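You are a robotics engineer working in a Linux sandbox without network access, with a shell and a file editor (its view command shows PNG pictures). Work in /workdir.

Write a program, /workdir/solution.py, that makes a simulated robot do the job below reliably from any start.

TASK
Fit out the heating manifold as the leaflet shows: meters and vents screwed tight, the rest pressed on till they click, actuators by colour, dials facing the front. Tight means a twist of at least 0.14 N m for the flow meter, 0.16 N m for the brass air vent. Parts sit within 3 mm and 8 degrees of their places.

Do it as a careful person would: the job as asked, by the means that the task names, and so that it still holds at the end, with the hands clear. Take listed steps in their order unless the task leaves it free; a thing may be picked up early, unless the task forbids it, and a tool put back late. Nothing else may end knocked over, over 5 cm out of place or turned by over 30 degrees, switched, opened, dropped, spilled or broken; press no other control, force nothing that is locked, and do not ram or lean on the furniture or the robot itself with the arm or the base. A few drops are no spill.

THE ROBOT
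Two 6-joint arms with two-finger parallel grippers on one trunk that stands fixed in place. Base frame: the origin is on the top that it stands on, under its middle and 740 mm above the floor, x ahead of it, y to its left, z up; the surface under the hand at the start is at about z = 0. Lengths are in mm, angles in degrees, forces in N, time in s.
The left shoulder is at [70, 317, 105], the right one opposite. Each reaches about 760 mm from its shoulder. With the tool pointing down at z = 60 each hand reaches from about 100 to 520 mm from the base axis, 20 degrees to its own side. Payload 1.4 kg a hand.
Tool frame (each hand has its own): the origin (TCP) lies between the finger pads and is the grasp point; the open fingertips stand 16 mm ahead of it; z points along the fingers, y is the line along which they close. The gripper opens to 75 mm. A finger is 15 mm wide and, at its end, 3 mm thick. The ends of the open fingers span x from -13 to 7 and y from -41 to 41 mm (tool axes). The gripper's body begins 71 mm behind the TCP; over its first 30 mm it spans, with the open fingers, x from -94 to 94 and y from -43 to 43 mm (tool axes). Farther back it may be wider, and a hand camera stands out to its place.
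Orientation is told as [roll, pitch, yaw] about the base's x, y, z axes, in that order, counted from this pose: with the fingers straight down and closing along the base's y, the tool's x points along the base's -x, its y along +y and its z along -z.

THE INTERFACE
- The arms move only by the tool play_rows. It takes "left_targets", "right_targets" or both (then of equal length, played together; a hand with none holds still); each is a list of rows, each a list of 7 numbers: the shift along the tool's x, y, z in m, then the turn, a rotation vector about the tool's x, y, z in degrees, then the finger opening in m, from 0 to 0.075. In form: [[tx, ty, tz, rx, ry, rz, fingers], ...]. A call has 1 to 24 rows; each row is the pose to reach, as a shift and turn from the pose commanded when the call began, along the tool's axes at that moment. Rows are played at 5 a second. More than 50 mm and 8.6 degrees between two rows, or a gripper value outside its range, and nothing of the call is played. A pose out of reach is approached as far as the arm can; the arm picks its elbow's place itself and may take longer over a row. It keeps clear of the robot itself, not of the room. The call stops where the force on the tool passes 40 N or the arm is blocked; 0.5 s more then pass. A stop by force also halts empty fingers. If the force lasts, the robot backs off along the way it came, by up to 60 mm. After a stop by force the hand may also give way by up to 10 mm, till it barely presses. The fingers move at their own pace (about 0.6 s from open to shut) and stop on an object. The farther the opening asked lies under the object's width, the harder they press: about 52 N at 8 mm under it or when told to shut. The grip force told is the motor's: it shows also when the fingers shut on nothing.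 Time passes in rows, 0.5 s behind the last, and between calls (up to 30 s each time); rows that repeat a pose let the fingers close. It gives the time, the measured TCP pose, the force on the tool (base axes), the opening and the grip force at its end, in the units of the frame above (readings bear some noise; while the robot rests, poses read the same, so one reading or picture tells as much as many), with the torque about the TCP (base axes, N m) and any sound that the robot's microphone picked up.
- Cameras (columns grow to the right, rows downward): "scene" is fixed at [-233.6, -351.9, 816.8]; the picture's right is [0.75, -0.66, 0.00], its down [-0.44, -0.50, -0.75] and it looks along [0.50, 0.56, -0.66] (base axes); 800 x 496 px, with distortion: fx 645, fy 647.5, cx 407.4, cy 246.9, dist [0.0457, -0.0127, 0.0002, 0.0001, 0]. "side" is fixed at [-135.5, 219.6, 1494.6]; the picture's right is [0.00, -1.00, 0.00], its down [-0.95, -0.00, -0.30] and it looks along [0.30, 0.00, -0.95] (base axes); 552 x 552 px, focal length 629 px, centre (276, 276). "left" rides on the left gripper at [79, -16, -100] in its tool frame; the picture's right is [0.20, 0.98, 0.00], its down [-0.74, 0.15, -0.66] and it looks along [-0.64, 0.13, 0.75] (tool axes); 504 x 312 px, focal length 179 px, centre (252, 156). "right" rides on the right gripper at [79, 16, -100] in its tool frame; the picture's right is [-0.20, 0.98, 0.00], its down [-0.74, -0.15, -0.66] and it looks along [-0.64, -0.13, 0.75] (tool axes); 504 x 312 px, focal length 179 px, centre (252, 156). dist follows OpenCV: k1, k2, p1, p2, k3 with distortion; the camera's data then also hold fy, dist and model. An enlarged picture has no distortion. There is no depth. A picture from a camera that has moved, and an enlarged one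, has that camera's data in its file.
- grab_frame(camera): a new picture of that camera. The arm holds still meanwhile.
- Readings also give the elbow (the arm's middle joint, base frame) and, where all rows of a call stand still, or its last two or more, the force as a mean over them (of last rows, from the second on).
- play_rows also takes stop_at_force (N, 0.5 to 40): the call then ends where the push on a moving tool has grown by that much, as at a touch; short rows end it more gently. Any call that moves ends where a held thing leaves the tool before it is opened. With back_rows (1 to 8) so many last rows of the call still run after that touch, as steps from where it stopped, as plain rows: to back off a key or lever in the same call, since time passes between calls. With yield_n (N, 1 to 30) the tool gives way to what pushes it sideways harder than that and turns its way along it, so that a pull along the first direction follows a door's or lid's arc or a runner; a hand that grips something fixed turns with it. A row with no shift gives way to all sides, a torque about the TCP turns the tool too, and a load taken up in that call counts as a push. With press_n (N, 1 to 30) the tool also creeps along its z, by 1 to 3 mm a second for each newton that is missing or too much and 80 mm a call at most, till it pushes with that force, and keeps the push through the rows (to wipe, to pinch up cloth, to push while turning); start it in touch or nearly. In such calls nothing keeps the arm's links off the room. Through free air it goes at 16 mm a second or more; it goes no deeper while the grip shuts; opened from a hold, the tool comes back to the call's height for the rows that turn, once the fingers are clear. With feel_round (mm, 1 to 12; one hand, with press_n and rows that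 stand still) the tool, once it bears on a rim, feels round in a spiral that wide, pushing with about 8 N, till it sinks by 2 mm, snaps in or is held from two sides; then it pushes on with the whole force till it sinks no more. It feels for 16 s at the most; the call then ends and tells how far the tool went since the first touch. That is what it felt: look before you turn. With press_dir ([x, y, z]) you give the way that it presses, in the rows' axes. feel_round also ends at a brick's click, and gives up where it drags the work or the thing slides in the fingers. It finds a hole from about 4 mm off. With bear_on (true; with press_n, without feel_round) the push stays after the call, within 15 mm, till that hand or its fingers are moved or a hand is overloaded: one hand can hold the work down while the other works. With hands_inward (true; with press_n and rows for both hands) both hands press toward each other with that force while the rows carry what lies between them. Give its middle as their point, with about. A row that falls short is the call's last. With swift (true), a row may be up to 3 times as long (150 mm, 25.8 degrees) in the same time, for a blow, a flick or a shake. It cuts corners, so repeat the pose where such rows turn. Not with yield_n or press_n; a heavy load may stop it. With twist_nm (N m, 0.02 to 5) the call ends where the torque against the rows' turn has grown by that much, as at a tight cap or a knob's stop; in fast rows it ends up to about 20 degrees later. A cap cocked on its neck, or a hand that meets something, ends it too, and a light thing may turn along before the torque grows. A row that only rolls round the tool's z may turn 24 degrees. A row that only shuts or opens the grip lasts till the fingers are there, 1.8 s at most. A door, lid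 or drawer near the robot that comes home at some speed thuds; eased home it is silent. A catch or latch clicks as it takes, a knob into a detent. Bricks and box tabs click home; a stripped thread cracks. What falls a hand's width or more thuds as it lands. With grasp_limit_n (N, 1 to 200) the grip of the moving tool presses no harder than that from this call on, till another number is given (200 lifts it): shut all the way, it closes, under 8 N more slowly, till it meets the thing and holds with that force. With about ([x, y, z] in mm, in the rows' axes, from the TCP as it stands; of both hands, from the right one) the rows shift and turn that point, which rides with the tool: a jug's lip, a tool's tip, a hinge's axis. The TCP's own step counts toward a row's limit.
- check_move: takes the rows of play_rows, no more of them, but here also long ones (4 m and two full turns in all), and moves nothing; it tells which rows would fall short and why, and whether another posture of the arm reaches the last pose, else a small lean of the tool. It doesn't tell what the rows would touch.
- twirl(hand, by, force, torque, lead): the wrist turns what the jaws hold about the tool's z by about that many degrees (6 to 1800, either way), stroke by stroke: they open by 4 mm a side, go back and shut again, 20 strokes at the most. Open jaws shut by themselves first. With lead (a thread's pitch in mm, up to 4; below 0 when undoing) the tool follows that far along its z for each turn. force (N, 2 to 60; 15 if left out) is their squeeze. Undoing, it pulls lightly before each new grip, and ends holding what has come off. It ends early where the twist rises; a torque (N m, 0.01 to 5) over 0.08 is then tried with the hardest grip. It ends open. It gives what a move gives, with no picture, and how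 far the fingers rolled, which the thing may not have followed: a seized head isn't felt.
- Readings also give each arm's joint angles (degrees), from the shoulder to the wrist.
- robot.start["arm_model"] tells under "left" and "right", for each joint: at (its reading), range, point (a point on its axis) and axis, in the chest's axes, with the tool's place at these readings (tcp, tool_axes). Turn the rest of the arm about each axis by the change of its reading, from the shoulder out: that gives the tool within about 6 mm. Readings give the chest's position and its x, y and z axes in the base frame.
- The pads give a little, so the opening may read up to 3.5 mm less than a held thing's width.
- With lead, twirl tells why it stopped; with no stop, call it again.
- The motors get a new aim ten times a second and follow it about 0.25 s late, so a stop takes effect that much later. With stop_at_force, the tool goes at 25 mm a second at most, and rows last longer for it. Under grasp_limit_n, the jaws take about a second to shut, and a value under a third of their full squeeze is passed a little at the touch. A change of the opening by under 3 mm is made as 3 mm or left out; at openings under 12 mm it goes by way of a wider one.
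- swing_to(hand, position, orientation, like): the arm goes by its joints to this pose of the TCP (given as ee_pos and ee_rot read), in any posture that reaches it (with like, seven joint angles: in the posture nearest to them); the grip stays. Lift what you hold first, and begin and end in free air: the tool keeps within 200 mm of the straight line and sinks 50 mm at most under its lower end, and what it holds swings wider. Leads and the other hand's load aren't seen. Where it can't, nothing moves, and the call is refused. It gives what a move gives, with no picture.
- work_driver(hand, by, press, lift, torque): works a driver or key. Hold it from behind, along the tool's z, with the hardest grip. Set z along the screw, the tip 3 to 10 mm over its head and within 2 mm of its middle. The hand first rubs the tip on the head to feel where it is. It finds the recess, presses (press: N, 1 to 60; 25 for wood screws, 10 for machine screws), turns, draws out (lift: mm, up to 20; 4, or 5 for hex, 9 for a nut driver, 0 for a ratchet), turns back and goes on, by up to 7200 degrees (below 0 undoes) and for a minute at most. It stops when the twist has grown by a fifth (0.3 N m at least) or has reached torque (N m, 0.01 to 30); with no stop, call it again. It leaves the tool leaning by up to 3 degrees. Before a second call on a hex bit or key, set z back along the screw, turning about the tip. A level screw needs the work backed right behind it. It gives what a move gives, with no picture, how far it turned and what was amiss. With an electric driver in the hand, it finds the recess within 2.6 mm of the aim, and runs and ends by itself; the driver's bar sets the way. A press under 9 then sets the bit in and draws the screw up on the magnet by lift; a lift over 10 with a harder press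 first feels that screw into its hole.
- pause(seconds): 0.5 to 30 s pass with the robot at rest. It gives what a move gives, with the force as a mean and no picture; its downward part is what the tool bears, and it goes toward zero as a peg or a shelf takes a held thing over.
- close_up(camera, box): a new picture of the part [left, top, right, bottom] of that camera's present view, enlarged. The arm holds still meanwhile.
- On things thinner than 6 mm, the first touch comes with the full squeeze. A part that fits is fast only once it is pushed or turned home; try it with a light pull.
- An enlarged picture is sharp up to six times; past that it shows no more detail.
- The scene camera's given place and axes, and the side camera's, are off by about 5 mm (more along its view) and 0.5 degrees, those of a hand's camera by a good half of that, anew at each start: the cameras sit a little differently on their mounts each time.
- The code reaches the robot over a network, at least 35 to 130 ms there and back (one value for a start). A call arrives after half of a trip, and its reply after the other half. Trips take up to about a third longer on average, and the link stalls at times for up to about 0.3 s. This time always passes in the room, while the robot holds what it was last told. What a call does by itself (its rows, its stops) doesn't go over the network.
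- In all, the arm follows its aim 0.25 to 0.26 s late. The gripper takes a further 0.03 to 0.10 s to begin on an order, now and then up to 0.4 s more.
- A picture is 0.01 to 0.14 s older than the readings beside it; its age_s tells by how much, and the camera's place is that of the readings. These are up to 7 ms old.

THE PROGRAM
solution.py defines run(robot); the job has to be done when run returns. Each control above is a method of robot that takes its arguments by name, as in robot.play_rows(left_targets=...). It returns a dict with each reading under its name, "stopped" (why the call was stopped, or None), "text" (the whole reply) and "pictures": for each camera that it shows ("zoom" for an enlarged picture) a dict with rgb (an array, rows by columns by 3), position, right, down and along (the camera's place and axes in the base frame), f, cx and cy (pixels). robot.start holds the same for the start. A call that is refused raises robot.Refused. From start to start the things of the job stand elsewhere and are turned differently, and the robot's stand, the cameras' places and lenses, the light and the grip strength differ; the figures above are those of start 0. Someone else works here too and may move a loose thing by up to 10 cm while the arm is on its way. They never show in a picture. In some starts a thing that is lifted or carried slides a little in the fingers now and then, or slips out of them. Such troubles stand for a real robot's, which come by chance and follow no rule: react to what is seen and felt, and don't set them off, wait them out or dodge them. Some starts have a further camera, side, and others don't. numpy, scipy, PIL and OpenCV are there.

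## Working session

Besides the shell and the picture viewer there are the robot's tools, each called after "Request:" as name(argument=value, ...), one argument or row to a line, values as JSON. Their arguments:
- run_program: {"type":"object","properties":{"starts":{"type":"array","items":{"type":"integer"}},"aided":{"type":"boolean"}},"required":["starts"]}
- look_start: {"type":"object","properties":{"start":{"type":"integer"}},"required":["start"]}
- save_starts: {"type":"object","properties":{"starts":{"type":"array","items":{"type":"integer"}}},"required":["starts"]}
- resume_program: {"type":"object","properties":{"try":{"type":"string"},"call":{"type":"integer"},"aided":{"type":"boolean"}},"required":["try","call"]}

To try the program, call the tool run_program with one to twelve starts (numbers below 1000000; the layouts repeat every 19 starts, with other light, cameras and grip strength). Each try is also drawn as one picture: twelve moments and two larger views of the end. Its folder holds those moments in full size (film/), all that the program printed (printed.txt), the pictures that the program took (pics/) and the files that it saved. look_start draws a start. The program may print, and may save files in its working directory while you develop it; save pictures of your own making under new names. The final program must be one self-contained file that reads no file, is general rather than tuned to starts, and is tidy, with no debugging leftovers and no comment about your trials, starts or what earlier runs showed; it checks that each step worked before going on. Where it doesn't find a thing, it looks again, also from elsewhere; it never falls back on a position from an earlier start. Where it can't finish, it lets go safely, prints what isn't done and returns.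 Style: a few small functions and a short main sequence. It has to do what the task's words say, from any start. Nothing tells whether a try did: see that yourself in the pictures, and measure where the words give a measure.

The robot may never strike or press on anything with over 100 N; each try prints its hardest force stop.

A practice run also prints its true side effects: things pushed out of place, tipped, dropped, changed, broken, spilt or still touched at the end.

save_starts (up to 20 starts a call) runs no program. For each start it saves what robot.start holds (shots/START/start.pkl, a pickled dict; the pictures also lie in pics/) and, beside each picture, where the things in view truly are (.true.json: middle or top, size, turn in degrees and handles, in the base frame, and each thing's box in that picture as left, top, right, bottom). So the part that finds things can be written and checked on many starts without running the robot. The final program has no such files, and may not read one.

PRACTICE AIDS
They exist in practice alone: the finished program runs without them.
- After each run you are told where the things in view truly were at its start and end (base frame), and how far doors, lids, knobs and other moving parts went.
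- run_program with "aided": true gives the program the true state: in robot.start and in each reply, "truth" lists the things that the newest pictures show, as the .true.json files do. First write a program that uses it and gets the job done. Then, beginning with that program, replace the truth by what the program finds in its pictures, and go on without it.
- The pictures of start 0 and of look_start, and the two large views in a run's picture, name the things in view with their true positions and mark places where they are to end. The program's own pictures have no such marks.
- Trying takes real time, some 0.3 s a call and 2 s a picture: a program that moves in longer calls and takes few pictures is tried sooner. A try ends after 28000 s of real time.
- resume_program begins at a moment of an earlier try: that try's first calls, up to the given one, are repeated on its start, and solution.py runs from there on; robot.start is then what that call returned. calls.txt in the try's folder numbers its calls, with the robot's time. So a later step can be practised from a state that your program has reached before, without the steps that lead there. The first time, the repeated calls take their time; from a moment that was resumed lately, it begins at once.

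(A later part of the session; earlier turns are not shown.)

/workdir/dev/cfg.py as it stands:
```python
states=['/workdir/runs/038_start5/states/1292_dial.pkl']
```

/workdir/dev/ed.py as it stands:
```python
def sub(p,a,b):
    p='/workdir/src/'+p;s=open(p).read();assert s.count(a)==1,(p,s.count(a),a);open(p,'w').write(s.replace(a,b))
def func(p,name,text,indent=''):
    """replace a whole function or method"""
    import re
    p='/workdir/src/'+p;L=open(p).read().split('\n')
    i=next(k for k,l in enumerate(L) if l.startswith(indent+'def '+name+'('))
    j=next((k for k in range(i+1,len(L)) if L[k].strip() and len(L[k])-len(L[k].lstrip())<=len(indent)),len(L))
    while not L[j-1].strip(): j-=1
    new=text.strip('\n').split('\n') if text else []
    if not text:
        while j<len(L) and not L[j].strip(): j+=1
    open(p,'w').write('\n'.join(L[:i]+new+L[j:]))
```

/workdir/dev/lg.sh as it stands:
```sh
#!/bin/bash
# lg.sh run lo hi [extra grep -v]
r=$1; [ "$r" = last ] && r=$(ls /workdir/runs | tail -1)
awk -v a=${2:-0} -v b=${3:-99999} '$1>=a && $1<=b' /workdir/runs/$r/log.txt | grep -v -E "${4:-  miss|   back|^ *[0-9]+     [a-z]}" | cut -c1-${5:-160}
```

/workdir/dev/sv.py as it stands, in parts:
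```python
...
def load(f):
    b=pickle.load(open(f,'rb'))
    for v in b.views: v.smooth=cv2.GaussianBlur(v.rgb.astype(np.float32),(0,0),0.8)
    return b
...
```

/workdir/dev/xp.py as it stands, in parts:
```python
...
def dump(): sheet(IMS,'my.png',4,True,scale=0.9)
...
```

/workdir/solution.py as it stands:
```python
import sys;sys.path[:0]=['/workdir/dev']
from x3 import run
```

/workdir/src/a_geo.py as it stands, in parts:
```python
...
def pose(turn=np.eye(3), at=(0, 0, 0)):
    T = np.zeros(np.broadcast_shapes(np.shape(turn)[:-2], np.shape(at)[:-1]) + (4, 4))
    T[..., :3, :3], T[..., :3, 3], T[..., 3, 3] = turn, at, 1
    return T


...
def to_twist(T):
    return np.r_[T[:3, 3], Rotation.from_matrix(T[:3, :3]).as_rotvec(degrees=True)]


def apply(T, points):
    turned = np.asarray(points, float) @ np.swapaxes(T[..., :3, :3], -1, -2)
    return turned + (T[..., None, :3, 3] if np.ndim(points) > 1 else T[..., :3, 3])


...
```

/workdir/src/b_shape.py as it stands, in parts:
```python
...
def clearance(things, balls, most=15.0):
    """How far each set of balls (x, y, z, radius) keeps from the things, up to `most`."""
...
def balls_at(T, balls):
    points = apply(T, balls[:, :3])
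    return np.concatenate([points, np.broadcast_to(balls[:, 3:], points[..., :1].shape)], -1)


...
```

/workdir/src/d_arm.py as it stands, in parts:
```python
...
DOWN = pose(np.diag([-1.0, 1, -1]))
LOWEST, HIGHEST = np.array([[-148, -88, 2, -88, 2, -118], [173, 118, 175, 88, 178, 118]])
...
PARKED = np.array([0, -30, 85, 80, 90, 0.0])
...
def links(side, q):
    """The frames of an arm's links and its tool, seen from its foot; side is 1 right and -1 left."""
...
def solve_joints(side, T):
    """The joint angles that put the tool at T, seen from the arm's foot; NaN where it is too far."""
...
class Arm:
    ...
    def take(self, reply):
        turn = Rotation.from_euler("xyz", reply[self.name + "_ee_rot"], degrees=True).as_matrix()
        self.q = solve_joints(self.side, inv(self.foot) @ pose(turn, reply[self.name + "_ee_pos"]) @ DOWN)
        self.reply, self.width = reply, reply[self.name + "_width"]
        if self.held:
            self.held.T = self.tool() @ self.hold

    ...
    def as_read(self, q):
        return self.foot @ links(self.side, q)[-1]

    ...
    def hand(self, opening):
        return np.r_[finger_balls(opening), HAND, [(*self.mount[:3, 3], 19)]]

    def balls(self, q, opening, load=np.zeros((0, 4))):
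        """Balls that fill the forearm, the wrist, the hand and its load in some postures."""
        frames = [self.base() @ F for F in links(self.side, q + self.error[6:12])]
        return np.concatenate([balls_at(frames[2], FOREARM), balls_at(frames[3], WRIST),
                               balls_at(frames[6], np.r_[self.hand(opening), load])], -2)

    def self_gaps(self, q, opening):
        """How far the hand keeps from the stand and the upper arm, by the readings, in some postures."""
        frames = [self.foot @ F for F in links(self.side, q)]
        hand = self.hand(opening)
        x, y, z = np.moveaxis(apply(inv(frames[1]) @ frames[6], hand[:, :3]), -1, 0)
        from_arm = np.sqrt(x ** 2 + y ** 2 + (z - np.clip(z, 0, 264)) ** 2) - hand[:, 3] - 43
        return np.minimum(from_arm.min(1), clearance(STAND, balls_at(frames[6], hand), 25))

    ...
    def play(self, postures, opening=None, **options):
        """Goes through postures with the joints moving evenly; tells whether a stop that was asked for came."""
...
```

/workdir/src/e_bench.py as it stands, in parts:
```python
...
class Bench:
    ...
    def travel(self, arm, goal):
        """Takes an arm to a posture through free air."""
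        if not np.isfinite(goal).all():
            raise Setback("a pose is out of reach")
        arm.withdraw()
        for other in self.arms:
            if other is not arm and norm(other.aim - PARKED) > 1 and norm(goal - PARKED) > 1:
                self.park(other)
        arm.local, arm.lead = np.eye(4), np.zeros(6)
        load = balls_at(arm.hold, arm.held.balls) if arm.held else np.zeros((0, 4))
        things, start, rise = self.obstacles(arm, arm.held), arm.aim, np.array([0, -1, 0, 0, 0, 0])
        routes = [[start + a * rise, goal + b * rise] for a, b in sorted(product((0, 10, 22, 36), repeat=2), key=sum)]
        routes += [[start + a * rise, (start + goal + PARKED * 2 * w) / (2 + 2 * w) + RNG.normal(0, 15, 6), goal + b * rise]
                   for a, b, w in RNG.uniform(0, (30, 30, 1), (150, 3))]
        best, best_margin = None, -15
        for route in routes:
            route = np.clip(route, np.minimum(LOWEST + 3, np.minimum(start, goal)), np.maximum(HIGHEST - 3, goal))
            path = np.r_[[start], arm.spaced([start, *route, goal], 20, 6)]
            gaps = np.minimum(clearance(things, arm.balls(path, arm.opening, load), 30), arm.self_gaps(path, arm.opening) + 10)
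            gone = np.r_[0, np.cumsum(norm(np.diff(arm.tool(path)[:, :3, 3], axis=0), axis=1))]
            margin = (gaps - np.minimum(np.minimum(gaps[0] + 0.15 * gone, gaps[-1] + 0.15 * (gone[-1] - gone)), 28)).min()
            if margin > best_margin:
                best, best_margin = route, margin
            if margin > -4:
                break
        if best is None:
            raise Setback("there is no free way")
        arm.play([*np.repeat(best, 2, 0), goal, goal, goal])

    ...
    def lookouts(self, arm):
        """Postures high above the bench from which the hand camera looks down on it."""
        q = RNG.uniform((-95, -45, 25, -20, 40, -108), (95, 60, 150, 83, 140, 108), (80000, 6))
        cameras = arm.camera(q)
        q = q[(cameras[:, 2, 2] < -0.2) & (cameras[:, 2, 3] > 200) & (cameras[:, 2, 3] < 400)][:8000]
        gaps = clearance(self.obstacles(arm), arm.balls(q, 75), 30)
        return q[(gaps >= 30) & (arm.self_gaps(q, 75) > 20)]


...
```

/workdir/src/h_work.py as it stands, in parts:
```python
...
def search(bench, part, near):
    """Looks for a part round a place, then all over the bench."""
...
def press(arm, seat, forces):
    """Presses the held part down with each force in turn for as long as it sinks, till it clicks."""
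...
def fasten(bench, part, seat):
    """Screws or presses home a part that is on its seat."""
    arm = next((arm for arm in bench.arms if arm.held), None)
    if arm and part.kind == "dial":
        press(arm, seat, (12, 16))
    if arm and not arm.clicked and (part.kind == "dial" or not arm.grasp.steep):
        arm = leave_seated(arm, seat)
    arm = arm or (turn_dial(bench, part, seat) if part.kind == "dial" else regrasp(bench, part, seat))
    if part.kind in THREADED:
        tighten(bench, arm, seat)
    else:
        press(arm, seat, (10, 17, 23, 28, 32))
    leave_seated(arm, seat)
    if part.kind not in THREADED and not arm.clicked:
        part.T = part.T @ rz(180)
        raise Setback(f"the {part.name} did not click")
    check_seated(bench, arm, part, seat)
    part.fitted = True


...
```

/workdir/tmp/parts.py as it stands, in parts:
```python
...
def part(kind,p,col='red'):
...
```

```bash
cd /workdir; dev/lg.sh last | head -150
```

```text
1292 == dial
1292  deliver 10.55 [367.6 371.9 124.7]
1298   seat 0.94 [-0.7  1.6  0.3]
1300   held 0.59 [-0.1 -0.   0.1 -0.1  0.   0. ] of 0.59 0.59 0.59 0.00
1305   lowered [ 2.2 -0.7 22.5] tilt 1.50 [-0.7, -0.1, 3.5]
1306    push 0 [ 2.2 -0.4 22.7] [-0.9, 0.7, 0.6]
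1307    push 4 [-0.  -0.4 15.4] [0.3, 0.2, 2.3]
1308    push 4 [-0.1 -0.8 10.8] [1.2, 0.7, 2.3]
1309    push 4 [ 0.2 -1.1  7.8] [0.2, 1.2, 4.5]
1310    push 7 [-0.6  0.3  5.5] [-1.1, 0.5, 8.3]
1311   rests [ 1.3 -0.4  7.9]
1313    push 12 [-2.3  0.3 -0.7] [-0.1, -0.5, 9.8]
1314    push 12 [-2.5  1.  -7.3] [-1.6, -0.6, 12.7]
1315    push 12 [-1.6  0.5 -7.6] [-5.0, 1.1, 15.4]
1316    push 16 [ -2.7  -0.1 -10.6] [-4.8, 0.6, 18.5]
1320   turn dial 149.28 -118.18 488.07 6
1325   seat 0.92 [ 0.1 -1.2  0.1]
1330    at [-0.5 -0.2 -0.8 -0.2 -0.3  0. ]
1331   grip 13.20 for 14 53.70
1332   turned [-0.5  1.9  0.3  0.5 -0.6 31.9]
1334   turn dial 31.91 -31.91 527.16 10
1338   seat 0.96 [ 0.1 -0.5  0.3]
1343    at [ 0.3 -1.8  3.7 -0.3  0.5  0.1]
1344   grip 38.60 for 40 54.40
1345   ! play_rows heard: snap
1345   turned [-0.1  0.2 -3.5  0.5  0.9  0.4]
1350   seat 0.96 [-0.9  1.2  0.5]
1351   check dial 0.73 [ 0.9 -0.3  1.3 -0.1 -0.1  0.3]
1351 == dial
1351  pick dial [146.5 122.8   7. ] 7.15 left 51
1356   inspect dial 0.83 0.70 [ 2.9 -0.9 -0.2] [-0.1  0.  -0.5]
1361    at [-0.3  0.7  0.4 -0.2 -0.1 -0. ]
1362   grip 38.60 for 40 54.10
1365   held 0.73 [ 0.6  0.4 -0.8 -0.1 -0.8 -0.1] of 0.73 0.73 0.73 0.00
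1365  deliver 7.73 [ 98.1 595.6   7.3]
1370   held 0.75 [-0.1  0.   0.2 -0.4  0.  -0. ] of 0.75 0.75 0.75 0.00
1373   down [ 1.  -1.  -0.8 -0.1 -0.5  0. ]
1375  pick dial [128.7 579.2   7.2] 9.19 left 15
1380   inspect dial 0.89 0.87 [ 0.8 -0.2  0.3] [ 0.   0.  -0.7]
1385    at [ 0.1  0.3  0.3 -0.2 -0.3  0.1]
1386   grip 38.60 for 40 54.10
1389   held 0.71 [ 1.2  0.5  0.4  0.3  0.8 -0.8] of 0.71 0.70 0.70 0.00
1389  deliver 9.61 [277.9 371.5  84.5]
1395   seat 0.90 [-1.3  0.9 -1.4]
1397   held 0.77 [ 0.   0.   0.1 -0.4 -0.4  0. ] of 0.77 0.77 0.77 0.00
1404   lowered [ 0.8  0.8 17.2] tilt 0.70 [0.1, 0.1, 2.2]
1405    push 0 [ 1.   0.6 15.3] [-1.0, -1.9, 1.7]
1406    push 4 [ 1.4  1.4 13. ] [-0.8, 0.4, 4.4]
1407    push 7 [0.3 3.1 6. ] [1.5, 0.2, 4.7]
1408    push 7 [0.2 3.5 4. ] [-4.2, 1.1, 9.9]
1409   rests [0.8 0.4 6.6]
1410    push 12 [-1.   5.1 -3.7] [3.1, 0.1, 8.3]
1411    push 12 [ 0.1  5.  -4.3] [-2.6, 1.0, 16.5]
1412   ! play_rows left hand out of reach, approached as far as the arm can: row 1 (row 1: the arm would meet the robot's body; short by 3.0 mm and 1.0 degrees)
1413 !! SETBACK a pose is out of reach
1415   turn dial 163.72 -136.44 494.74 5
1417   ! play_rows left hand out of reach, approached as far as the arm can: row 24 (row 24: the arm can't take that pose from this posture; short by 5.0 mm and
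1418 !! SETBACK a pose is out of reach
1418   turn dial 163.72 -136.44 492.11 5
1419   ! play_rows left hand out of reach, approached as far as the arm can: row 3 (row 3: joint 4 at its end (1 is at the shoulder); short by 5.0 mm and 1.0 de
1420 !! SETBACK a pose is out of reach
1420   turn dial 163.72 -143.26 489.93 5
1421   ! play_rows left hand out of reach, approached as far as the arm can: row 1 (row 1: joint 4 at its end (1 is at the shoulder); short by 20.0 mm and 6.0 d
1422 !! SETBACK a pose is out of reach
1422   turn dial 163.72 -47.75 402.46 12
1423   ! play_rows left hand out of reach, approached as far as the arm can: row 1 (row 1: joint 4 at its end (1 is at the shoulder); short by 21.0 mm and 6.0 d
1424 !! SETBACK a pose is out of reach
1424   turn dial 163.72 -47.75 402.37 12
1425   ! play_rows left hand out of reach, approached as far as the arm can: row 1 (row 1: joint 4 at its end (1 is at the shoulder); short by 21.0 mm and 6.0 d
1426 !! SETBACK a pose is out of reach
1426   turn dial 163.72 -54.57 399.02 12
1427   ! play_rows left hand out of reach, approached as far as the arm can: row 1 (row 1: joint 4 at its end (1 is at the shoulder); short by 20.0 mm and 6.0 d
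1428 !! SETBACK a pose is out of reach
1429   ! play_rows left hand out of reach, approached as far as the arm can: row 1 (row 1: joint 4 at its end (1 is at the shoulder); short by 22.0 mm and 6.0 d
```

```bash
cd /workdir; cat > tmp/q3.py <<'E'
import sys;sys.path[:0]=['/workdir/src','/workdir/dev']
from h_work import *
import pickle,glob
for f in sorted(glob.glob('runs/041_start5/states/14*')):
    b=pickle.load(open(f,'rb'));a=b.arms[0]
    print(f[-14:],'q',a.q,'aim',a.aim,'read',a.reply['left_joint angles'],'self',a.self_gaps(np.array([a.q,a.aim]),a.opening))
print(a.reply['text'])
E
python tmp/q3.py; tail -22 runs/041_start5/calls.txt; grep -n "1417\|1412" runs/041_start5/log.txt
```

```text
/1409_dial.pkl q [-62.9 -45.2 147.5  39.   19.2 -52.2] aim [-63.1 -45.1 147.7  38.7  19.  -51.8] read [-63.0, -45.2, 0.0, 147.5, 39.0, 19.2, -52.2] self [25. 25.]
/1415_dial.pkl q [ -79.6  -29.3  138.8   81.3   18.  -106. ] aim [ -79.9  -28.2  137.6   84.4   16.8 -109.3] read [-79.6, -29.4, 0.0, 138.9, 81.2, 18.0, -105.8] self [24.7 25. ]
/1418_dial.pkl q [ 135.9  -38.1  109.6  169.9   85.5 -179.5] aim [ 135.9  -38.1  109.6  169.9   85.5 -179.5] read [-45.7, -60.2, 0.0, 107.2, 71.5, 93.1, -0.2] self [-44. -44.]
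/1420_dial.pkl q [ 127.7  -38.   109.7  154.5   91.  -172.7] aim [ 127.7  -38.   109.7  154.5   91.  -172.7] read [-52.2, -60.3, 0.0, 107.3, 86.8, 89.0, 7.3] self [-39.9 -39.9]
/1422_dial.pkl q [ 130.7  -38.1  109.8  154.1   89.3 -170. ] aim [ 130.7  -38.1  109.8  154.1   89.3 -170. ] read [-50.0, -60.3, 0.0, 107.3, 87.1, 90.2, 9.5] self [-37. -37.]
/1424_dial.pkl q [ 129.7  -38.1  109.8  154.    89.8 -170.3] aim [ 129.7  -38.1  109.8  154.    89.8 -170.3] read [-50.7, -60.3, 0.0, 107.3, 87.3, 90.0, 9.5] self [-25.7 -25.7]
/1426_dial.pkl q [ 128.6  -38.1  109.8  154.    90.3 -170.4] aim [ 128.6  -38.1  109.8  154.    90.3 -170.4] read [-51.8, -60.4, 0.0, 107.4, 87.2, 89.5, 9.4] self [-27.2 -27.2]
s/1428_end.pkl q [ 127.2  -38.1  109.9  153.9   91.  -170.8] aim [ 127.2  -38.1  109.9  153.9   91.  -170.8] read [-52.8, -60.4, 0.0, 107.4, 87.3, 89.0, 9.2] self [-29.2 -29.2]
time: 2445.3
left_ee_pos: [110.5, 349.9, 247.6]
left_ee_rot: [-10.3, -44.8, 65.8]
left_ft_force: [0.7, -0.1, -0.1]
left_wrist_torque: [0.04, 0.02, 0.03]
left_width: 50.5
left_grasp_force: 0.1
left_joint angles: [-52.8, -60.4, 0.0, 107.4, 87.3, 89.0, 9.2]
left_elbow: [-67.1, 132.8, 236.0]
right_ee_pos: [251.8, -300.8, 321.2]
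right_ee_rot: [-0.1, -44.5, 0.1]
right_ft_force: [-0.1, 0.7, -0.6]
right_wrist_torque: [0.0, 0.01, 0.0]
right_width: 74.9
right_grasp_force: 0.1
right_joint angles: [-0.3, -29.9, 0.0, 85.0, 80.4, 89.8, -0.3]
right_elbow: [-52.1, -299.1, 333.9]
chest position: [0.2, -0.0, 105.2]
chest axes: [[1.0, 0.0, 0.0], [0.0, 1.0, 0.0], [0.0, 0.0, 1.0]]
1409 2418.7 s play_rows
1410 2422.9 s play_rows
1411 2424.3 s play_rows
1412 2425.0 s play_rows
1413 2425.8 s swing_to
1414 2426.6 s play_rows
1415 2428.6 s play_rows
1416 2429.7 s play_rows
1417 2435.2 s play_rows
1418 2436.0 s swing_to
1419 2437.5 s play_rows
1420 2438.3 s swing_to
1421 2439.2 s play_rows
1422 2440.0 s swing_to
1423 2441.0 s play_rows
1424 2441.7 s swing_to
1425 2442.7 s play_rows
1426 2443.4 s swing_to
1427 2444.5 s play_rows
1428 2445.3 s swing_to
1429 2446.0 s play_rows
1430 2446.8 s swing_to
70:1412   ! play_rows left hand out of reach, approached as far as the arm can: row 1 (row 1: the arm would meet the robot's body; short by 3.0 mm and 1.0 degrees)
73:1417   ! play_rows left hand out of reach, approached as far as the arm can: row 24 (row 24: the arm can't take that pose from this posture; short by 5.0 mm and 2.0 degrees)
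```

```bash
cd /workdir; cat > dev/x4.py <<'E'
"""samples the robot's own collision check"""
import sys,pickle,re
sys.path[:0]=['/workdir/src','/workdir/dev']
from h_work import *
def run(robot):
    a=Arm(robot,'left');rng=np.random.default_rng(int(abs(robot.start['left_ee_pos'][0])*10));out=[]
    q0=np.array([0,0,70,30,90,0.]);a.play([a.q+(0,-15,0,0,0,0),q0,q0,q0])
    for n in range(500):
        if n%2:
            q=np.array([0,0,70,rng.uniform(-85,87),rng.choice([4,176]),rng.uniform(-115,115)]);mid=q.copy();mid[4]=90
        else:
            q=rng.uniform((-60,-60,120,-60,15,-115),(100,40,172,87,165,115));mid=q.copy();mid[1:3]=(0,70)
        Q=np.r_[np.linspace(q0,mid,5)[1:],np.linspace(mid,q,21)[1:]];op=rng.choice([25,50,75])
        tw=[to_twist(T) for T in inv(a.as_read(a.aim))@a.as_read(Q)]
        try: r=robot.check_move(left_targets=[[*t[:3]/1000,*t[3:],op/1000] for t in tw]);out.append((Q,op,r['text']))
        except robot.Refused as e: out.append((Q,op,'REF '+str(e)))
    pickle.dump(out,open('probe.pkl','wb'))
E
cp solution.py dev/sol_x3.py; sed -i 's/x3/x4/' solution.py
```

```text
(no output)
```

Request:
run_program(
  starts=[0],
)

```text
start 0: the program ran to its end; ended at 36 s after 501 calls; force stops 0; side effects: none; picture: runs/042_start0/film.png
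truly, at the start (base frame, mm): flow meter middle [274.0, -5.0, 53.0], turned -79.0 degrees; flow meter middle [287.0, -70.0, 53.0], turned -79.0 degrees; flow meter middle [299.0, -134.0, 53.0], turned -79.0 degrees; flow meter middle [336.0, 7.0, 53.0], turned -79.0 degrees; red locking collar middle [272.0, 581.0, 11.0], turned 39.0 degrees; red locking collar middle [69.0, 483.0, 11.0], turned -146.0 degrees; red locking collar middle [278.0, 741.0, 11.0], turned 90.0 degrees; red locking collar middle [521.0, 413.0, 11.0], turned 2.0 degrees; brass air vent middle [349.0, -57.0, 52.0], turned -79.0 degrees; brass air vent middle [362.0, -122.0, 52.0], turned -79.0 degrees; green actuator middle [354.0, 503.0, 26.0], turned -101.0 degrees; yellow actuator middle [382.0, 718.0, 21.0], turned 117.0 degrees; purple actuator middle [436.0, 539.0, 26.0], turned -75.0 degrees; orange actuator middle [365.0, 592.0, 26.0], turned -108.0 degrees; red valve handle middle [143.0, 505.0, 9.0], turned -176.0 degrees; blue valve handle middle [621.0, 540.0, 9.0], turned 140.0 degrees
truly, at the end (base frame, mm): flow meter middle [274.0, -5.0, 53.0], turned -79.0 degrees; flow meter middle [287.0, -70.0, 53.0], turned -79.0 degrees; flow meter middle [299.0, -134.0, 53.0], turned -79.0 degrees; flow meter middle [336.0, 7.0, 53.0], turned -79.0 degrees; red locking collar middle [272.0, 581.0, 11.0], turned 39.0 degrees; red locking collar middle [69.0, 483.0, 11.0], turned -146.0 degrees; red locking collar middle [278.0, 741.0, 11.0], turned 90.0 degrees; red locking collar middle [521.0, 413.0, 11.0], turned 2.0 degrees; brass air vent middle [349.0, -57.0, 52.0], turned -79.0 degrees; brass air vent middle [362.0, -122.0, 52.0], turned -79.0 degrees; green actuator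 middle [354.0, 503.0, 26.0], turned -101.0 degrees; yellow actuator middle [382.0, 718.0, 21.0], turned 117.0 degrees; purple actuator middle [436.0, 539.0, 26.0], turned -75.0 degrees; orange actuator middle [365.0, 592.0, 26.0], turned -108.0 degrees; red valve handle middle [143.0, 505.0, 9.0], turned -176.0 degrees; blue valve handle middle [621.0, 540.0, 9.0], turned 140.0 degrees
```

```bash
cd /workdir; cp dev/sol_x3.py solution.py; python - <<'E'
import pickle,glob
D=pickle.load(open(sorted(glob.glob('runs/*/probe.pkl'))[-1],'rb'))
for Q,op,t in D[:8]: print(Q[-1].round(),op,t[:420].replace('\n',' | '))
E
```

```text
[ 76.  18. 123.  57.  58.  69.] 25 left hand would fall short: row 17, 18, 19, 20, 21, 22, 23, 24 (row 17: the arm would meet the robot's body; short by 17.0 mm and 3.0 degrees; no clear posture reaches the last pose from here)
[  0.   0.  70. -80.   4. -88.] 50 left hand would fall short: row 21 (row 21: the arm is stretched; short by 8.0 mm and 212.0 degrees; another posture of the arm reaches the last pose)
[ 92. -16. 139.  48.  25. -99.] 50 left hand would fall short: row 8, 9, 10, 11, 12, 13, 14, 15, 16, 17, 18, 19, 20, 21, 22, 23, 24 (row 8: the arm would meet the robot's body; short by 16.0 mm and 2.0 degrees; another posture of the arm reaches the last pose)
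[  0.   0.  70.  26.   4. -79.] 75 every row is in reach
[ 84. -17. 146.  12.  62. -55.] 50 left hand would fall short: row 20, 21, 22, 23, 24 (row 20: the arm would meet the robot's body; short by 22.0 mm and 2.0 degrees; no clear posture reaches the last pose from here)
[  0.   0.  70. -42.   4. -36.] 50 every row is in reach
[ 69.  19. 167.  37.  91.  23.] 25 left hand would fall short: row 19, 20, 21, 22, 23, 24 (row 19: the arm would meet the robot's body; short by 9.0 mm and 1.0 degrees; no clear posture reaches the last pose from here; it does with the tool turned by [29.0, 2.0, -7.0] degrees about the base axes)
[  0.   0.  70. -24.   4. -54.] 25 every row is in reach
```

```bash
cd /workdir; cat > tmp/q4.py <<'E'
import sys;sys.path[:0]=['/workdir/src','/workdir/dev']
from h_work import *
import pickle,glob,re
D=pickle.load(open(sorted(glob.glob('runs/*/probe.pkl'))[-1],'rb'))
a=pickle.load(open('runs/041_start5/states/1409_dial.pkl','rb')).arms[0]
def gaps(q,op):
    F=[a.foot@f for f in links(a.side,q)];hand=a.hand(op)
    x,y,z=np.moveaxis(apply(inv(F[1])@F[6],hand[:,:3]),-1,0)
    up=np.sqrt(x**2+y**2+(z-np.clip(z,0,264))**2)-hand[:,3]-43
    x,y,z=np.moveaxis(apply(inv(F[2])@F[6],hand[:,:3]),-1,0)
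    fo=np.sqrt((x-np.clip(x,0,200))**2+y**2+(z-55)**2)-hand[:,3]-42
    st=clearance(STAND,balls_at(F[6],hand),60)
    wr=clearance(STAND,np.concatenate([balls_at(F[2],FOREARM),balls_at(F[3],WRIST)],1),60)
    return np.c_[up.min(1),fo.min(1),st,wr],up.argmin(1),fo.argmin(1)
free=[];hit=[]
for n,(Q,op,t) in enumerate(D):
    m=re.search(r'\(row (\d+): ([^;]*)',t);k=int(m[1])-1 if m else 24
    G,iu,i=gaps(Q,op)
    if k: free.append((G[:k].min(0),n))
    if m and 'body' in m[2]: hit.append((n,G[k],G[max(k-1,0)],Q[k],i[k],iu[k]))
F=np.array([f for f,_ in free]);print('free percentiles',np.percentile(F,[0,2,10],axis=0))
print(len(hit),'odd hits',sum(h[0]%2 for h in hit))
H=sorted(hit,key=lambda h:-h[1][[0,2]].min())
for h in H[:45]: print(h[0],h[1].round(),h[2].round(),h[3].round(),h[4],h[5])
print(np.percentile([h[1][[0,2]].min() for h in H],[10,50,80,90]))
E
python tmp/q4.py
```

```text
free percentiles [[ -2.6   6.5 -29.1 -25. ]
 [ 10.5   9.9  -9.3  12.3]
 [ 49.2  15.9  10.3  48.4]]
71 odd hits 0
284 [230.  30.  47.  60.] [230.  30.  54.  60.] [ 88.   2.  74. -59.  53.  60.] 133 133
110 [86. 25. 21.  7.] [103.  25.  32.   8.] [ 96.  -4. 137.  59. 143. -70.] 133 105
318 [239.  35.  21.  60.] [246.  39.  60.  60.] [100.   0.  70. -45.  55.  75.] 133 133
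296 [132.  37.  15.  35.] [151.  37.  20.  52.] [ 87. -26. 158. -36.  81. -64.] 133 133
74 [240.  41.  13.  60.] [244.  41.  17.  60.] [ 94. -29. 117. -19.  40. -41.] 133 133
0 [198.  25.  10.  60.] [202.  25.  24.  60.] [ 76.  12. 105.  57.  58.  69.] 133 133
348 [10. 35.  8. 60.] [22. 35. 23. 60.] [ 39. -14. 152.  31. 121.  -7.] 133 138
106 [ 7. 11. 20. 60.] [18. 11. 29. 60.] [-49. -38. 128.  83. 158.  41.] 133 138
20 [ 7. 23. 23. 60.] [21. 23. 37. 60.] [-26.  12. 135.  63. 152.  18.] 133 138
322 [212.  28.   5.  60.] [213.  28.   7.  60.] [99. -9. 78. 49. 73. 27.] 133 138
482 [ 4.  7.  7. 60.] [27.  7. 22. 60.] [ 66. -27. 135.  87.  82. -99.] 133 64
342 [185.  21.   3.  17.] [193.  21.  14.  26.] [ 99.  14. 102.  68. 162.  76.] 133 129
354 [34. 14.  3. 56.] [50. 14. 21. 60.] [ 71.  -4. 140.  77.  48.  36.] 133 129
452 [208.  25.   2.  60.] [208.  25.  11.  60.] [ 92.   9.  95.  56.  77. -86.] 133 133
4 [191.  40.   2.  60.] [202.  40.  14.  60.] [ 84. -13. 131.  12.  62. -55.] 133 133
216 [ 5. 18.  1. 60.] [ 8. 18. 10. 60.] [ 16.  12. 153.  72.  15.  -6.] 133 138
94 [13. 19.  0. 60.] [30. 19. 14. 60.] [-26. -19. 146.  67.  64. -92.] 133 126
310 [ 83.  30.   0. -10.] [106.  30.  26.  -7.] [ 64.  25. 172. -57. 111.  -0.] 133 133
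414 [204.  31.  -1.  60.] [212.  31.   7.  60.] [ 96. -12. 101.  42.  81.  31.] 133 138
100 [-1. 10. 12. 60.] [13. 10. 26. 60.] [-30. -16. 136.  85.  19. -86.] 133 138
370 [-1. 14. 11. 60.] [11. 14. 24. 60.] [ -1. -37. 144.  78. 157.  75.] 133 138
442 [145.  41.  -2.  60.] [155.  41.  18.  60.] [ 57.  14. 133.  17.  24.  60.] 133 138
398 [ 8. 36. -2. 60.] [14. 36. 17. 60.] [ 68. -53. 159.  28.  56. -12.] 133 138
108 [-3. 10.  1. 60.] [18. 10. 15. 60.] [-40.  11. 135.  82.  83.  61.] 133 68
60 [156.  42.  -4.  -7.] [164.  42.  -7.  -1.] [ 86.  24. 140.   6. 148. -83.] 133 138
198 [214.  37.  -4.  60.] [222.  37.  15.  60.] [ 85.   9. 116.  26.  55. -81.] 133 133
374 [19. 15. -5. 35.] [34. 15.  8. 49.] [-57.  33. 137.  74.  65.  17.] 133 93
258 [192.  40.  -5.  10.] [206.  40.   5.  16.] [ 97.   9. 126.  22. 162. 105.] 133 117
162 [183.  34.  -5.  60.] [194.  34.  12.  60.] [ 65.  15. 124.  38.  29.  91.] 133 133
476 [-6.  7. -2. 60.] [10.  7.  9. 60.] [ 41. -20. 138.  86. 117. -43.] 133 89
418 [210.  41.  -6.  60.] [221.  41.  12.  60.] [ 85.   8. 128.   0.  47. 113.] 133 133
228 [-6. 22.  0. 60.] [12. 22. 14. 60.] [ 50. -37. 137.  64. 139.  32.] 133 138
34 [-6. 18. -6. 60.] [11. 18.  3. 60.] [-30.  23. 141.  69.  53. -59.] 133 138
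42 [64. 32. -8. 58.] [83. 32. 13. 60.] [-52.  -2. 150.  41. 131.  61.] 133 129
130 [10. 32. -8. 24.] [30. 32. 15. 35.] [  27.  -11.  166.   43.  139. -108.] 133 132
372 [41. 12. -9. 60.] [58. 12. 13. 60.] [ 24.  21. 130.  79.  85.  55.] 133 79
192 [-9. 15. 15. 60.] [ 2. 15. 18. 60.] [  5.   1. 137.  76. 152.  12.] 133 138
90 [ -6.  23. -10.  60.] [ 9. 23. 13. 60.] [-29. -14. 145.  59. 113.  30.] 133 138
238 [166.  34. -10.  60.] [199.  34.  60.  60.] [89.  0. 70. 39. 23. 34.] 133 138
254 [192.  32. -11.  60.] [200.  32.  10.  60.] [ 78.   6. 119.  40.  68.  94.] 133 133
36 [197.  41. -11.  60.] [205.  41.   1.  60.] [ 71.  15. 130.   8.  47. -89.] 133 133
26 [148.  39. -11.  38.] [164.  39.   4.  45.] [  88.   -1.  142.   15.  114. -114.] 133 133
2 [218.  31. -12.  60.] [218.  31.  -7.  60.] [ 92.  -3.  84.  48.  25. -99.] 133 133
62 [240.  39. -13.  60.] [240.  39.  -5.  60.] [91.  1. 88. 17. 47. 71.] 133 133
28 [ 62.  42. -13.  60.] [80. 42.  4. 60.] [-42.   1. 151.   7. 159. -10.] 133 138
[-25.4  -8.9   1.8   7.2]
```

```bash
cd /workdir; python - <<'E'
import sys;sys.path.insert(0,'dev')
from ed import *
func('d_arm.py','reserve','''
def outreach(q):
    """How far the wrist is ahead of the arm's upright axis, where the arm can't be steered by poses."""
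    shoulder, elbow, wrist = np.moveaxis(np.radians(np.cumsum(q[..., 1:4], -1)), -1, 0)
    return 20 + 264 * np.sin(shoulder) + 245 * np.sin(elbow) - 60 * np.cos(elbow) + 74 * np.sin(wrist)


def reserve(q):
    """How far a posture keeps from the joints' limits, the stretched elbow and the aligned wrist."""
    room = np.minimum(q - LOWEST - (0, 0, 22, 0, 8, 0), HIGHEST - q - (0, 0, 0, 0, 8, 0)).min(-1)
    return np.nan_to_num(np.minimum(room, outreach(q) / 4 - 10), nan=-99)
''')
sub('d_arm.py','''        self.q = solve_joints(self.side, inv(self.foot) @ pose(turn, reply[self.name + "_ee_pos"]) @ DOWN)
''','''        fine = solve_joints(self.side, inv(self.foot) @ pose(turn, reply[self.name + "_ee_pos"]) @ DOWN)
        rough = np.delete(reply[self.name + "_joint angles"], 2)
        self.q = fine if abs(fine - rough).max() < 2 else rough
''')
sub('e_bench.py','''            gaps = np.minimum(clearance(things, arm.balls(path, arm.opening, load), 30), arm.self_gaps(path, arm.opening) + 10)
''','''            gaps = np.min([clearance(things, arm.balls(path, arm.opening, load), 30),
                           arm.self_gaps(path, arm.opening) + 6, outreach(path) - 30], 0)
''')
sub('e_bench.py','return q[(gaps >= 30) & (arm.self_gaps(q, 75) > 20)]','return q[(gaps >= 30) & (arm.self_gaps(q, 75) > 20) & (reserve(q) > 2)]')
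sub('h_work.py','''    if arm and part.kind == "dial":
        press(arm, seat, (12, 16))
''','')
E
python - <<'E'
import sys;sys.path[:0]=['/workdir/src','/workdir/dev']
from h_work import *
q=np.random.uniform((0,-60,30,-60,20,-90),(0,60,150,80,160,90),(4,6));print(outreach(q),links(1,q)[4][:,0,3],outreach(PARKED))
E
echo "steps=range(18);halt=False" > dev/cfg.py; rm -rf runs/0[0-2]*/pics runs/03[0-5]*/pics
```

```text
[ 409.  -213.8  286.8  419.8] [ 409.  -213.8  286.8  419.8] 106.60356647754477
```

Request:
run_program(
  starts=[20,22,19,23],
)

```text
start 20: the program ran to its end; ended at 5058 s after 2832 calls; force stops 0; side effects: none; picture: runs/043_start20/film.png
truly, at the start (base frame, mm): flow meter middle [313.0, 130.0, 53.0], turned -107.0 degrees; flow meter middle [294.0, 67.0, 53.0], turned -107.0 degrees; flow meter middle [274.0, 4.0, 53.0], turned -107.0 degrees; flow meter middle [374.0, 111.0, 53.0], turned -107.0 degrees; red locking collar middle [296.0, 691.0, 11.0], turned -148.0 degrees; red locking collar middle [125.0, 426.0, 11.0], turned 54.0 degrees; red locking collar middle [226.0, 485.0, 11.0], turned -59.0 degrees; red locking collar middle [186.0, 767.0, 11.0], turned -169.0 degrees; brass air vent middle [355.0, 48.0, 52.0], turned -107.0 degrees; brass air vent middle [336.0, -15.0, 52.0], turned -107.0 degrees; green actuator middle [322.0, 517.0, 26.0], turned -56.0 degrees; yellow actuator middle [384.0, 804.0, 21.0], turned -3.0 degrees; purple actuator middle [445.0, 557.0, 21.0], turned 51.0 degrees; orange actuator middle [448.0, 659.0, 26.0], turned -78.0 degrees; red valve handle middle [536.0, 404.0, 9.0], turned -78.0 degrees; blue valve handle middle [87.0, 620.0, 9.0], turned -126.0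 degrees
truly, at the end (base frame, mm): flow meter middle [285.0, 260.0, 121.0], turned -12.0 degrees; flow meter middle [285.0, 360.0, 121.0], turned -14.0 degrees; flow meter middle [285.0, 410.0, 121.0], turned 19.0 degrees; flow meter middle [285.0, 310.0, 121.0], turned -24.0 degrees; red locking collar middle [296.0, 691.0, 11.0], turned -148.0 degrees; red locking collar middle [125.0, 426.0, 11.0], turned 54.0 degrees; red locking collar middle [226.0, 485.0, 11.0], turned -59.0 degrees; red locking collar middle [186.0, 767.0, 11.0], turned -169.0 degrees; brass air vent middle [375.0, 194.0, 160.0], turned -37.0 degrees; brass air vent middle [285.0, 194.0, 120.0], turned -54.0 degrees; yellow actuator middle [384.0, 804.0, 21.0], turned -3.0 degrees; purple actuator middle [445.0, 557.0, 21.0], turned 51.0 degrees; orange actuator middle [448.0, 659.0, 26.0], turned -78.0 degrees; red valve handle middle [285.0, 532.0, 104.0], turned 90.0 degrees; blue valve handle middle [87.0, 620.0, 9.0], turned -126.0 degrees; dial thermometer middle [173.0, 172.0, 7.0], turned 130.0 degrees
0 1 2 3 4 FAILED 5 FAILED 6 FAILED 7 FAILED 8 9 10 FAILED 11 FAILED 12 FAILED 13 FAILED 14 FAILED 15 16 FAILED 17 FAILED cpu 506 ['453 the collar is not where it was', '1145 the collar is not where it was', '2003 the green actuator is not where it was', '2045 there is no free way', '2045 there is no free way', '2045 there is no free way', '2045 there is no free way', '2045 there is no free way', '2045 there is no free way', '2045 there is no free way', '2045 there is no free way', '2045 there is no free way', '2045 there is no free way', '2045 there is no free way', '2045 there is no free way', '2045 there is no free way', '2045 there is no free way', '2045 there is no free way',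 '2045 there is no free way', '2045 there is no free way', '2045 there is no free way', '2045 there is no free way', '2045 there is no free way', '2045 there is no free way', '2045 there is no free way', '2045 there is no free way', '2045 there is no free way', '2045 there is no free way', '2045 there is no free way', '2045 there is no free way', '2045 there is no free way', '2045 there is no free way', '2045 there is no free way', '2045 there is no free way', '2045 there is no free way', '2045 there is no free way', '2045 there is no free way', '2108 the red handle is not where it was', '2622 the dial is not where it was', '2646 the fingers missed the dial', '2672 the fingers missed the dial', '2700 the fingers missed the dial', '2728 the fingers missed the dial', '2786 the fingers missed the dial', '2813 the fingers missed the dial']

start 22: the program ran to its end; ended at 7260 s after 3723 calls; force stops 0; side effects: none; picture: runs/043_start22/film.png
truly, at the start (base frame, mm): flow meter middle [265.0, -436.0, 53.0], turned -100.0 degrees; flow meter middle [254.0, -501.0, 53.0], turned -100.0 degrees; flow meter middle [243.0, -566.0, 53.0], turned -100.0 degrees; flow meter middle [328.0, -446.0, 53.0], turned -100.0 degrees; red locking collar middle [190.0, 170.0, 11.0], turned -164.0 degrees; red locking collar middle [430.0, 252.0, 11.0], turned -125.0 degrees; red locking collar middle [251.0, 337.0, 11.0], turned 164.0 degrees; red locking collar middle [181.0, -12.0, 11.0], turned 35.0 degrees; brass air vent middle [317.0, -512.0, 52.0], turned -100.0 degrees; brass air vent middle [306.0, -577.0, 52.0], turned -100.0 degrees; green actuator middle [271.0, 113.0, 26.0], turned -61.0 degrees; yellow actuator middle [323.0, 283.0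, 21.0], turned -17.0 degrees; purple actuator middle [478.0, 60.0, 26.0], turned -101.0 degrees; orange actuator middle [508.0, 201.0, 26.0], turned -52.0 degrees; red valve handle middle [156.0, 352.0, 9.0], turned 105.0 degrees; blue valve handle middle [545.0, -119.0, 9.0], turned 20.0 degrees
truly, at the end (base frame, mm): flow meter middle [285.0, -190.0, 121.0], turned -102.0 degrees; flow meter middle [285.0, -140.0, 121.0], turned -49.0 degrees; flow meter middle [243.0, -566.0, 53.0], turned -100.0 degrees; flow meter middle [285.0, -240.0, 121.0], turned -119.0 degrees; red locking collar middle [190.0, 170.0, 11.0], turned -164.0 degrees; red locking collar middle [285.0, -90.0, 95.0], turned 160.0 degrees; red locking collar middle [251.0, 337.0, 11.0], turned 164.0 degrees; red locking collar middle [183.0, -9.0, 11.0], turned 36.0 degrees; brass air vent middle [285.0, -306.0, 120.0], turned 24.0 degrees; brass air vent middle [375.0, -306.0, 160.0], turned 41.0 degrees; green actuator middle [375.0, -90.0, 156.0], turned -108.0 degrees; yellow actuator middle [375.0, -140.0, 157.0], turned 101.0 degrees; purple actuator middle [375.0, -190.0, 156.0], turned -96.0 degrees; orange actuator middle [375.0, -240.0, 156.0], turned -5.0 degrees; red valve handle middle [147.0, 347.0, 9.0], turned 102.0 degrees; blue valve handle middle [375.0, 32.0, 144.0], turned 89.0 degrees
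0 FAILED 1 2 3 4 5 FAILED 6 FAILED 7 FAILED 8 9 10 11 FAILED 12 13 14 15 FAILED 16 FAILED 17 cpu 439 ['121 the meter is not where it was', '212 the meter has not been seen', '314 the meter has not been seen', '412 the meter is out of reach', '503 the meter has not been seen', '597 the meter has not been seen', '697 the meter is out of reach', '790 the meter is not where it was', '1191 the fingers are held up', '1205 the fingers are held up', '1232 the collar is not where it was', '2613 a pose is out of reach', '2614 a pose is out of reach', '2615 a pose is out of reach', '2616 a pose is out of reach', '2617 a pose is out of reach', '2618 a pose is out of reach', '2619 a pose is out of reach', '2636 the purple actuator is not where it was', '2860 the fingers are held up', '2881 the red handle is out of reach', '2916 the fingers are held up', '2929 the fingers missed the red handle', '2996 the red handle is not where it was', '3049 the red handle is not where it was', '3166 the red handle has shifted', '3194 the red handle is not where it was', '3232 the dial is not where it was', '3272 the dial is not where it was', '3307 the fingers missed the dial', '3357 the fingers missed the dial', '3395 the fingers missed the dial', '3432 the fingers missed the dial', '3469 the fingers missed the dial', '3502 the fingers missed the dial', '3539 the dial is not where it was']

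start 19: the program ran to its end; ended at 5080 s after 3185 calls; force stops 0; side effects: mani dial0 is still touched; picture: runs/043_start19/film.png
truly, at the start (base frame, mm): flow meter middle [274.0, -5.0, 53.0], turned -79.0 degrees; flow meter middle [287.0, -70.0, 53.0], turned -79.0 degrees; flow meter middle [299.0, -134.0, 53.0], turned -79.0 degrees; flow meter middle [336.0, 7.0, 53.0], turned -79.0 degrees; red locking collar middle [272.0, 581.0, 11.0], turned 39.0 degrees; red locking collar middle [69.0, 483.0, 11.0], turned -146.0 degrees; red locking collar middle [278.0, 741.0, 11.0], turned 90.0 degrees; red locking collar middle [521.0, 413.0, 11.0], turned 2.0 degrees; brass air vent middle [349.0, -57.0, 52.0], turned -79.0 degrees; brass air vent middle [362.0, -122.0, 52.0], turned -79.0 degrees; green actuator middle [354.0, 503.0, 26.0], turned -101.0 degrees; yellow actuator middle [382.0, 718.0, 21.0], turned 117.0 degrees; purple actuator middle [436.0, 539.0, 26.0], turned -75.0 degrees; orange actuator middle [365.0, 592.0, 26.0], turned -108.0 degrees; red valve handle middle [143.0, 505.0, 9.0], turned -176.0 degrees; blue valve handle middle [621.0, 540.0, 9.0], turned 140.0 degrees
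truly, at the end (base frame, mm): flow meter middle [285.0, 260.0, 121.0], turned 2.0 degrees; flow meter middle [285.0, 210.0, 121.0], turned -28.0 degrees; flow meter middle [285.0, 310.0, 121.0], turned 46.0 degrees; flow meter middle [285.0, 160.0, 121.0], turned -42.0 degrees; red locking collar middle [289.0, 530.0, 11.0], turned -129.0 degrees; red locking collar middle [69.0, 483.0, 11.0], turned -146.0 degrees; red locking collar middle [278.0, 741.0, 11.0], turned 90.0 degrees; red locking collar middle [521.0, 413.0, 11.0], turned 2.0 degrees; brass air vent middle [375.0, 94.0, 165.0], turned -55.0 degrees; brass air vent middle [285.0, 94.0, 120.0], turned 35.0 degrees; green actuator middle [375.0, 310.0, 156.0], turned -102.0 degrees; yellow actuator middle [375.0, 260.0, 156.0], turned -97.0 degrees; purple actuator middle [375.0, 210.0, 156.0], turned 136.0 degrees; orange actuator middle [375.0, 160.0, 156.0], turned -165.0 degrees; red valve handle middle [285.0, 432.0, 104.0], turned 90.0 degrees; blue valve handle middle [375.0, 432.0, 144.0], turned 90.0 degrees
0 1 2 3 4 FAILED 5 FAILED 6 FAILED 7 FAILED 8 9 FAILED 10 11 12 13 14 15 16 FAILED 17 FAILED cpu 417 ['529 the collar is not where it was', '2077 a pose is out of reach', '2078 a pose is out of reach', '2079 a pose is out of reach', '2080 a pose is out of reach', '2081 a pose is out of reach', '2082 a pose is out of reach', '2083 a pose is out of reach', '2165 the yellow actuator has shifted', '2343 the blue handle is not where it was']

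start 23: the program ran to its end; ended at 5813 s after 3183 calls; force stops 1, the hardest at 40 N; side effects: none; picture: runs/043_start23/film.png
truly, at the start (base frame, mm): flow meter middle [271.0, -240.0, 53.0], turned -96.0 degrees; flow meter middle [264.0, -305.0, 53.0], turned -96.0 degrees; flow meter middle [257.0, -371.0, 53.0], turned -96.0 degrees; flow meter middle [334.0, -246.0, 53.0], turned -96.0 degrees; red locking collar middle [103.0, 119.0, 11.0], turned -7.0 degrees; red locking collar middle [446.0, 363.0, 11.0], turned 126.0 degrees; red locking collar middle [676.0, 324.0, 11.0], turned 119.0 degrees; brass air vent middle [328.0, -312.0, 52.0], turned -96.0 degrees; brass air vent middle [321.0, -377.0, 52.0], turned -96.0 degrees; green actuator middle [353.0, 279.0, 26.0], turned -112.0 degrees; yellow actuator middle [374.0, 435.0, 21.0], turned -69.0 degrees; purple actuator middle [464.0, 293.0, 21.0], turned -12.0 degrees; orange actuator middle [338.0, 365.0, 26.0], turned -88.0 degrees; red valve handle middle [484.0, 67.0, 9.0], turned -25.0 degrees; blue valve handle middle [454.0, 230.0, 9.0], turned 3.0 degrees; dial thermometer middle [128.0, -161.0, 7.0], turned 109.0 degrees
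truly, at the end (base frame, mm): flow meter middle [285.0, -40.0, 121.0], turned -24.0 degrees; flow meter middle [285.0, -90.0, 121.0], turned -38.0 degrees; flow meter middle [285.0, 10.0, 121.0], turned 80.0 degrees; flow meter middle [285.0, 60.0, 121.0], turned -19.0 degrees; red locking collar middle [285.0, 60.0, 95.0], turned -112.0 degrees; red locking collar middle [504.0, 453.0, 11.0], turned 150.0 degrees; red locking collar middle [676.0, 324.0, 11.0], turned 119.0 degrees; brass air vent middle [375.0, -156.0, 160.0], turned 17.0 degrees; brass air vent middle [285.0, -156.0, 120.0], turned 7.0 degrees; green actuator middle [375.0, 60.0, 156.0], turned -95.0 degrees; yellow actuator middle [375.0, 10.0, 156.0], turned 131.0 degrees; purple actuator middle [375.0, -40.0, 156.0], turned -114.0 degrees; orange actuator middle [375.0, -90.0, 157.0], turned -133.0 degrees; red valve handle middle [285.0, 182.0, 104.0], turned 90.0 degrees; blue valve handle middle [375.0, 182.0, 144.0], turned 91.0 degrees; dial thermometer middle [375.0, 122.0, 162.0], turned -90.0 degrees
0 1 2 3 4 5 FAILED 6 FAILED 7 FAILED 8 9 10 11 12 13 FAILED 14 15 16 17 cpu 310 ['591 the collar is not where it was', '2090 the purple actuator is not where it was', '2170 stopped in row 1 (left hand): the force on the tool pas', '2174 the purple actuator is not where it was', '2413 a pose is out of reach', '2414 a pose is out of reach', '2415 a pose is out of reach', '2416 a pose is out of reach', '2417 a pose is out of reach', '2418 a pose is out of reach', '2419 a pose is out of reach', '2504 the red handle is not where it was', '2529 the fingers are held up', '2542 the fingers are held up', '2555 the fingers missed the red handle', '2748 a pose is out of reach', '2783 the fingers missed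 the dial', '2837 the fingers missed the dial', '3052 the dial has shifted', '3056 the dial has shifted', '3074 the dial is not where it was']
```

```bash
cd /workdir; dev/lg.sh 043_start19 500 640 | head -70
```

```text
 502    stroke 7 0 1.14 18.20 [0.44, 0.97, 0.08] [4.7, -1.0, -0.1]
 506    stroke 8 0 1.34 18.00 [0.38, 0.97, 0.04] [5.4, -2.3, 3.1]
 510    stroke 9 0 2.43 18.00 [0.2, 0.96, 0.22] [3.9, 0.5, 0.2]
 514   ! play_rows stopped in row 3 (left hand): the torque grew by the amount asked; the commanded pose is now the measured one
 515    stroke 10 1 129.32 17.70 [0.1, 0.05, -0.05] [0.6, -0.5, -0.5]
 519   ! play_rows stopped in row 3 (left hand): the torque grew by the amount asked; the commanded pose is now the measured one
 520    stroke 11 2 130.15 17.70 [0.19, 0.13, 0.04] [0.5, -0.2, 0.9]
 524   seat 0.90 [-0.5  0.4  0.4]
 525   check meter 0.88 [-0.5 -0.5 -1.5  0.1  0.7 72.2]
 525 == collar
 525  pick collar [ 68.4 488.7  16.2] -102.96 left 6
 525  drag 10.41
 529   inspect collar 0.26 0.28 [-1.2  0.8  1.8] [ -0.   -0.  -11.2]
 529 !! SETBACK the collar is not where it was
 554   found collar [264. 586.  16.] 276.26
 554  pick collar [264.  586.   16.3] -102.96 left 6
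 554  drag 10.18
 559   inspect collar 0.21 0.37 [-2.5  7.6 -0.9] [  0.    0.  -23.5]
 565   dragged [30.5 12.5 -4.3] for [32.9 12.   0. ] z -11.05 [-1.7, -1.8, -0.7]
 569   inspect collar 0.10 0.36 [-5.7 -7.9  1.9] [-0.  -0.  22.9]
 569  pick collar [294.5 598.5  16.3] -102.96 right 6
 569  drag 10.00
 573   inspect collar 0.16 0.59 [-7.7 -7.5  0.9] [-0. -0.  3.]
 579   dragged [18.3 27.6 -5.2] for [17.5 30.3  0. ] z -11.83 [-2.5, -2.4, 0.7]
 583   inspect collar 0.19 0.57 [-1.  -8.1  1.8] [ -0.   -0.  -17.6]
 583  pick collar [312.8 626.1  16.3] -102.96 right 6
 583  drag 9.83
 587   inspect collar 0.13 0.29 [ -4.2 -10.6  -0.6] [ 0.   0.  12.7]
 595   dragged [-70.4 -33.5 -19. ] for [-61.1 -22.2   0. ] z -16.43 [1.7, 1.8, 0.1]
 599   inspect collar 0.03 -0.36 [15.3 -0.5 -0.3] [ 0.  0. 22.]
 599  pick collar [242.3 592.6  16.3] -102.96 right 6
 599  drag 10.25
 603   inspect collar 0.03 -0.50 [13.7  2.4 -0. ] [-0. -0. 11.]
 609   dragged [30.9 -0.7 -4. ] for [35.  0.  0.] z -10.99 [-0.5, 0.0, 0.6]
 613   inspect collar 0.23 0.32 [ 15.  -10.1  -0.8] [ 0.   0.  -4.9]
 613  pick collar [273.2 592.   16.3] -102.96 right 6
 613  drag 10.11
 617   inspect collar 0.19 0.33 [ 15.9 -10.3  -1.5] [0.  0.  1.2]
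 623   dragged [25.2 21.4 -4.2] for [26.8 22.5  0. ] z -8.63 [-0.8, -1.6, -0.7]
 627   inspect collar 0.05 -0.38 [ -5.4 -11.6  -0.5] [  0.    0.  -19.1]
 627  pick collar [298.4 613.4  16.3] -102.96 right 6
 627  drag 9.92
 631   inspect collar 0.03 -0.37 [ -2.2 -11.2   0.1] [ -0.   -0.  -22.5]
 637   dragged [25.3 20.9 -4. ] for [26.8 22.5  0. ] z -11.19 [-1.5, -2.6, -0.2]
```

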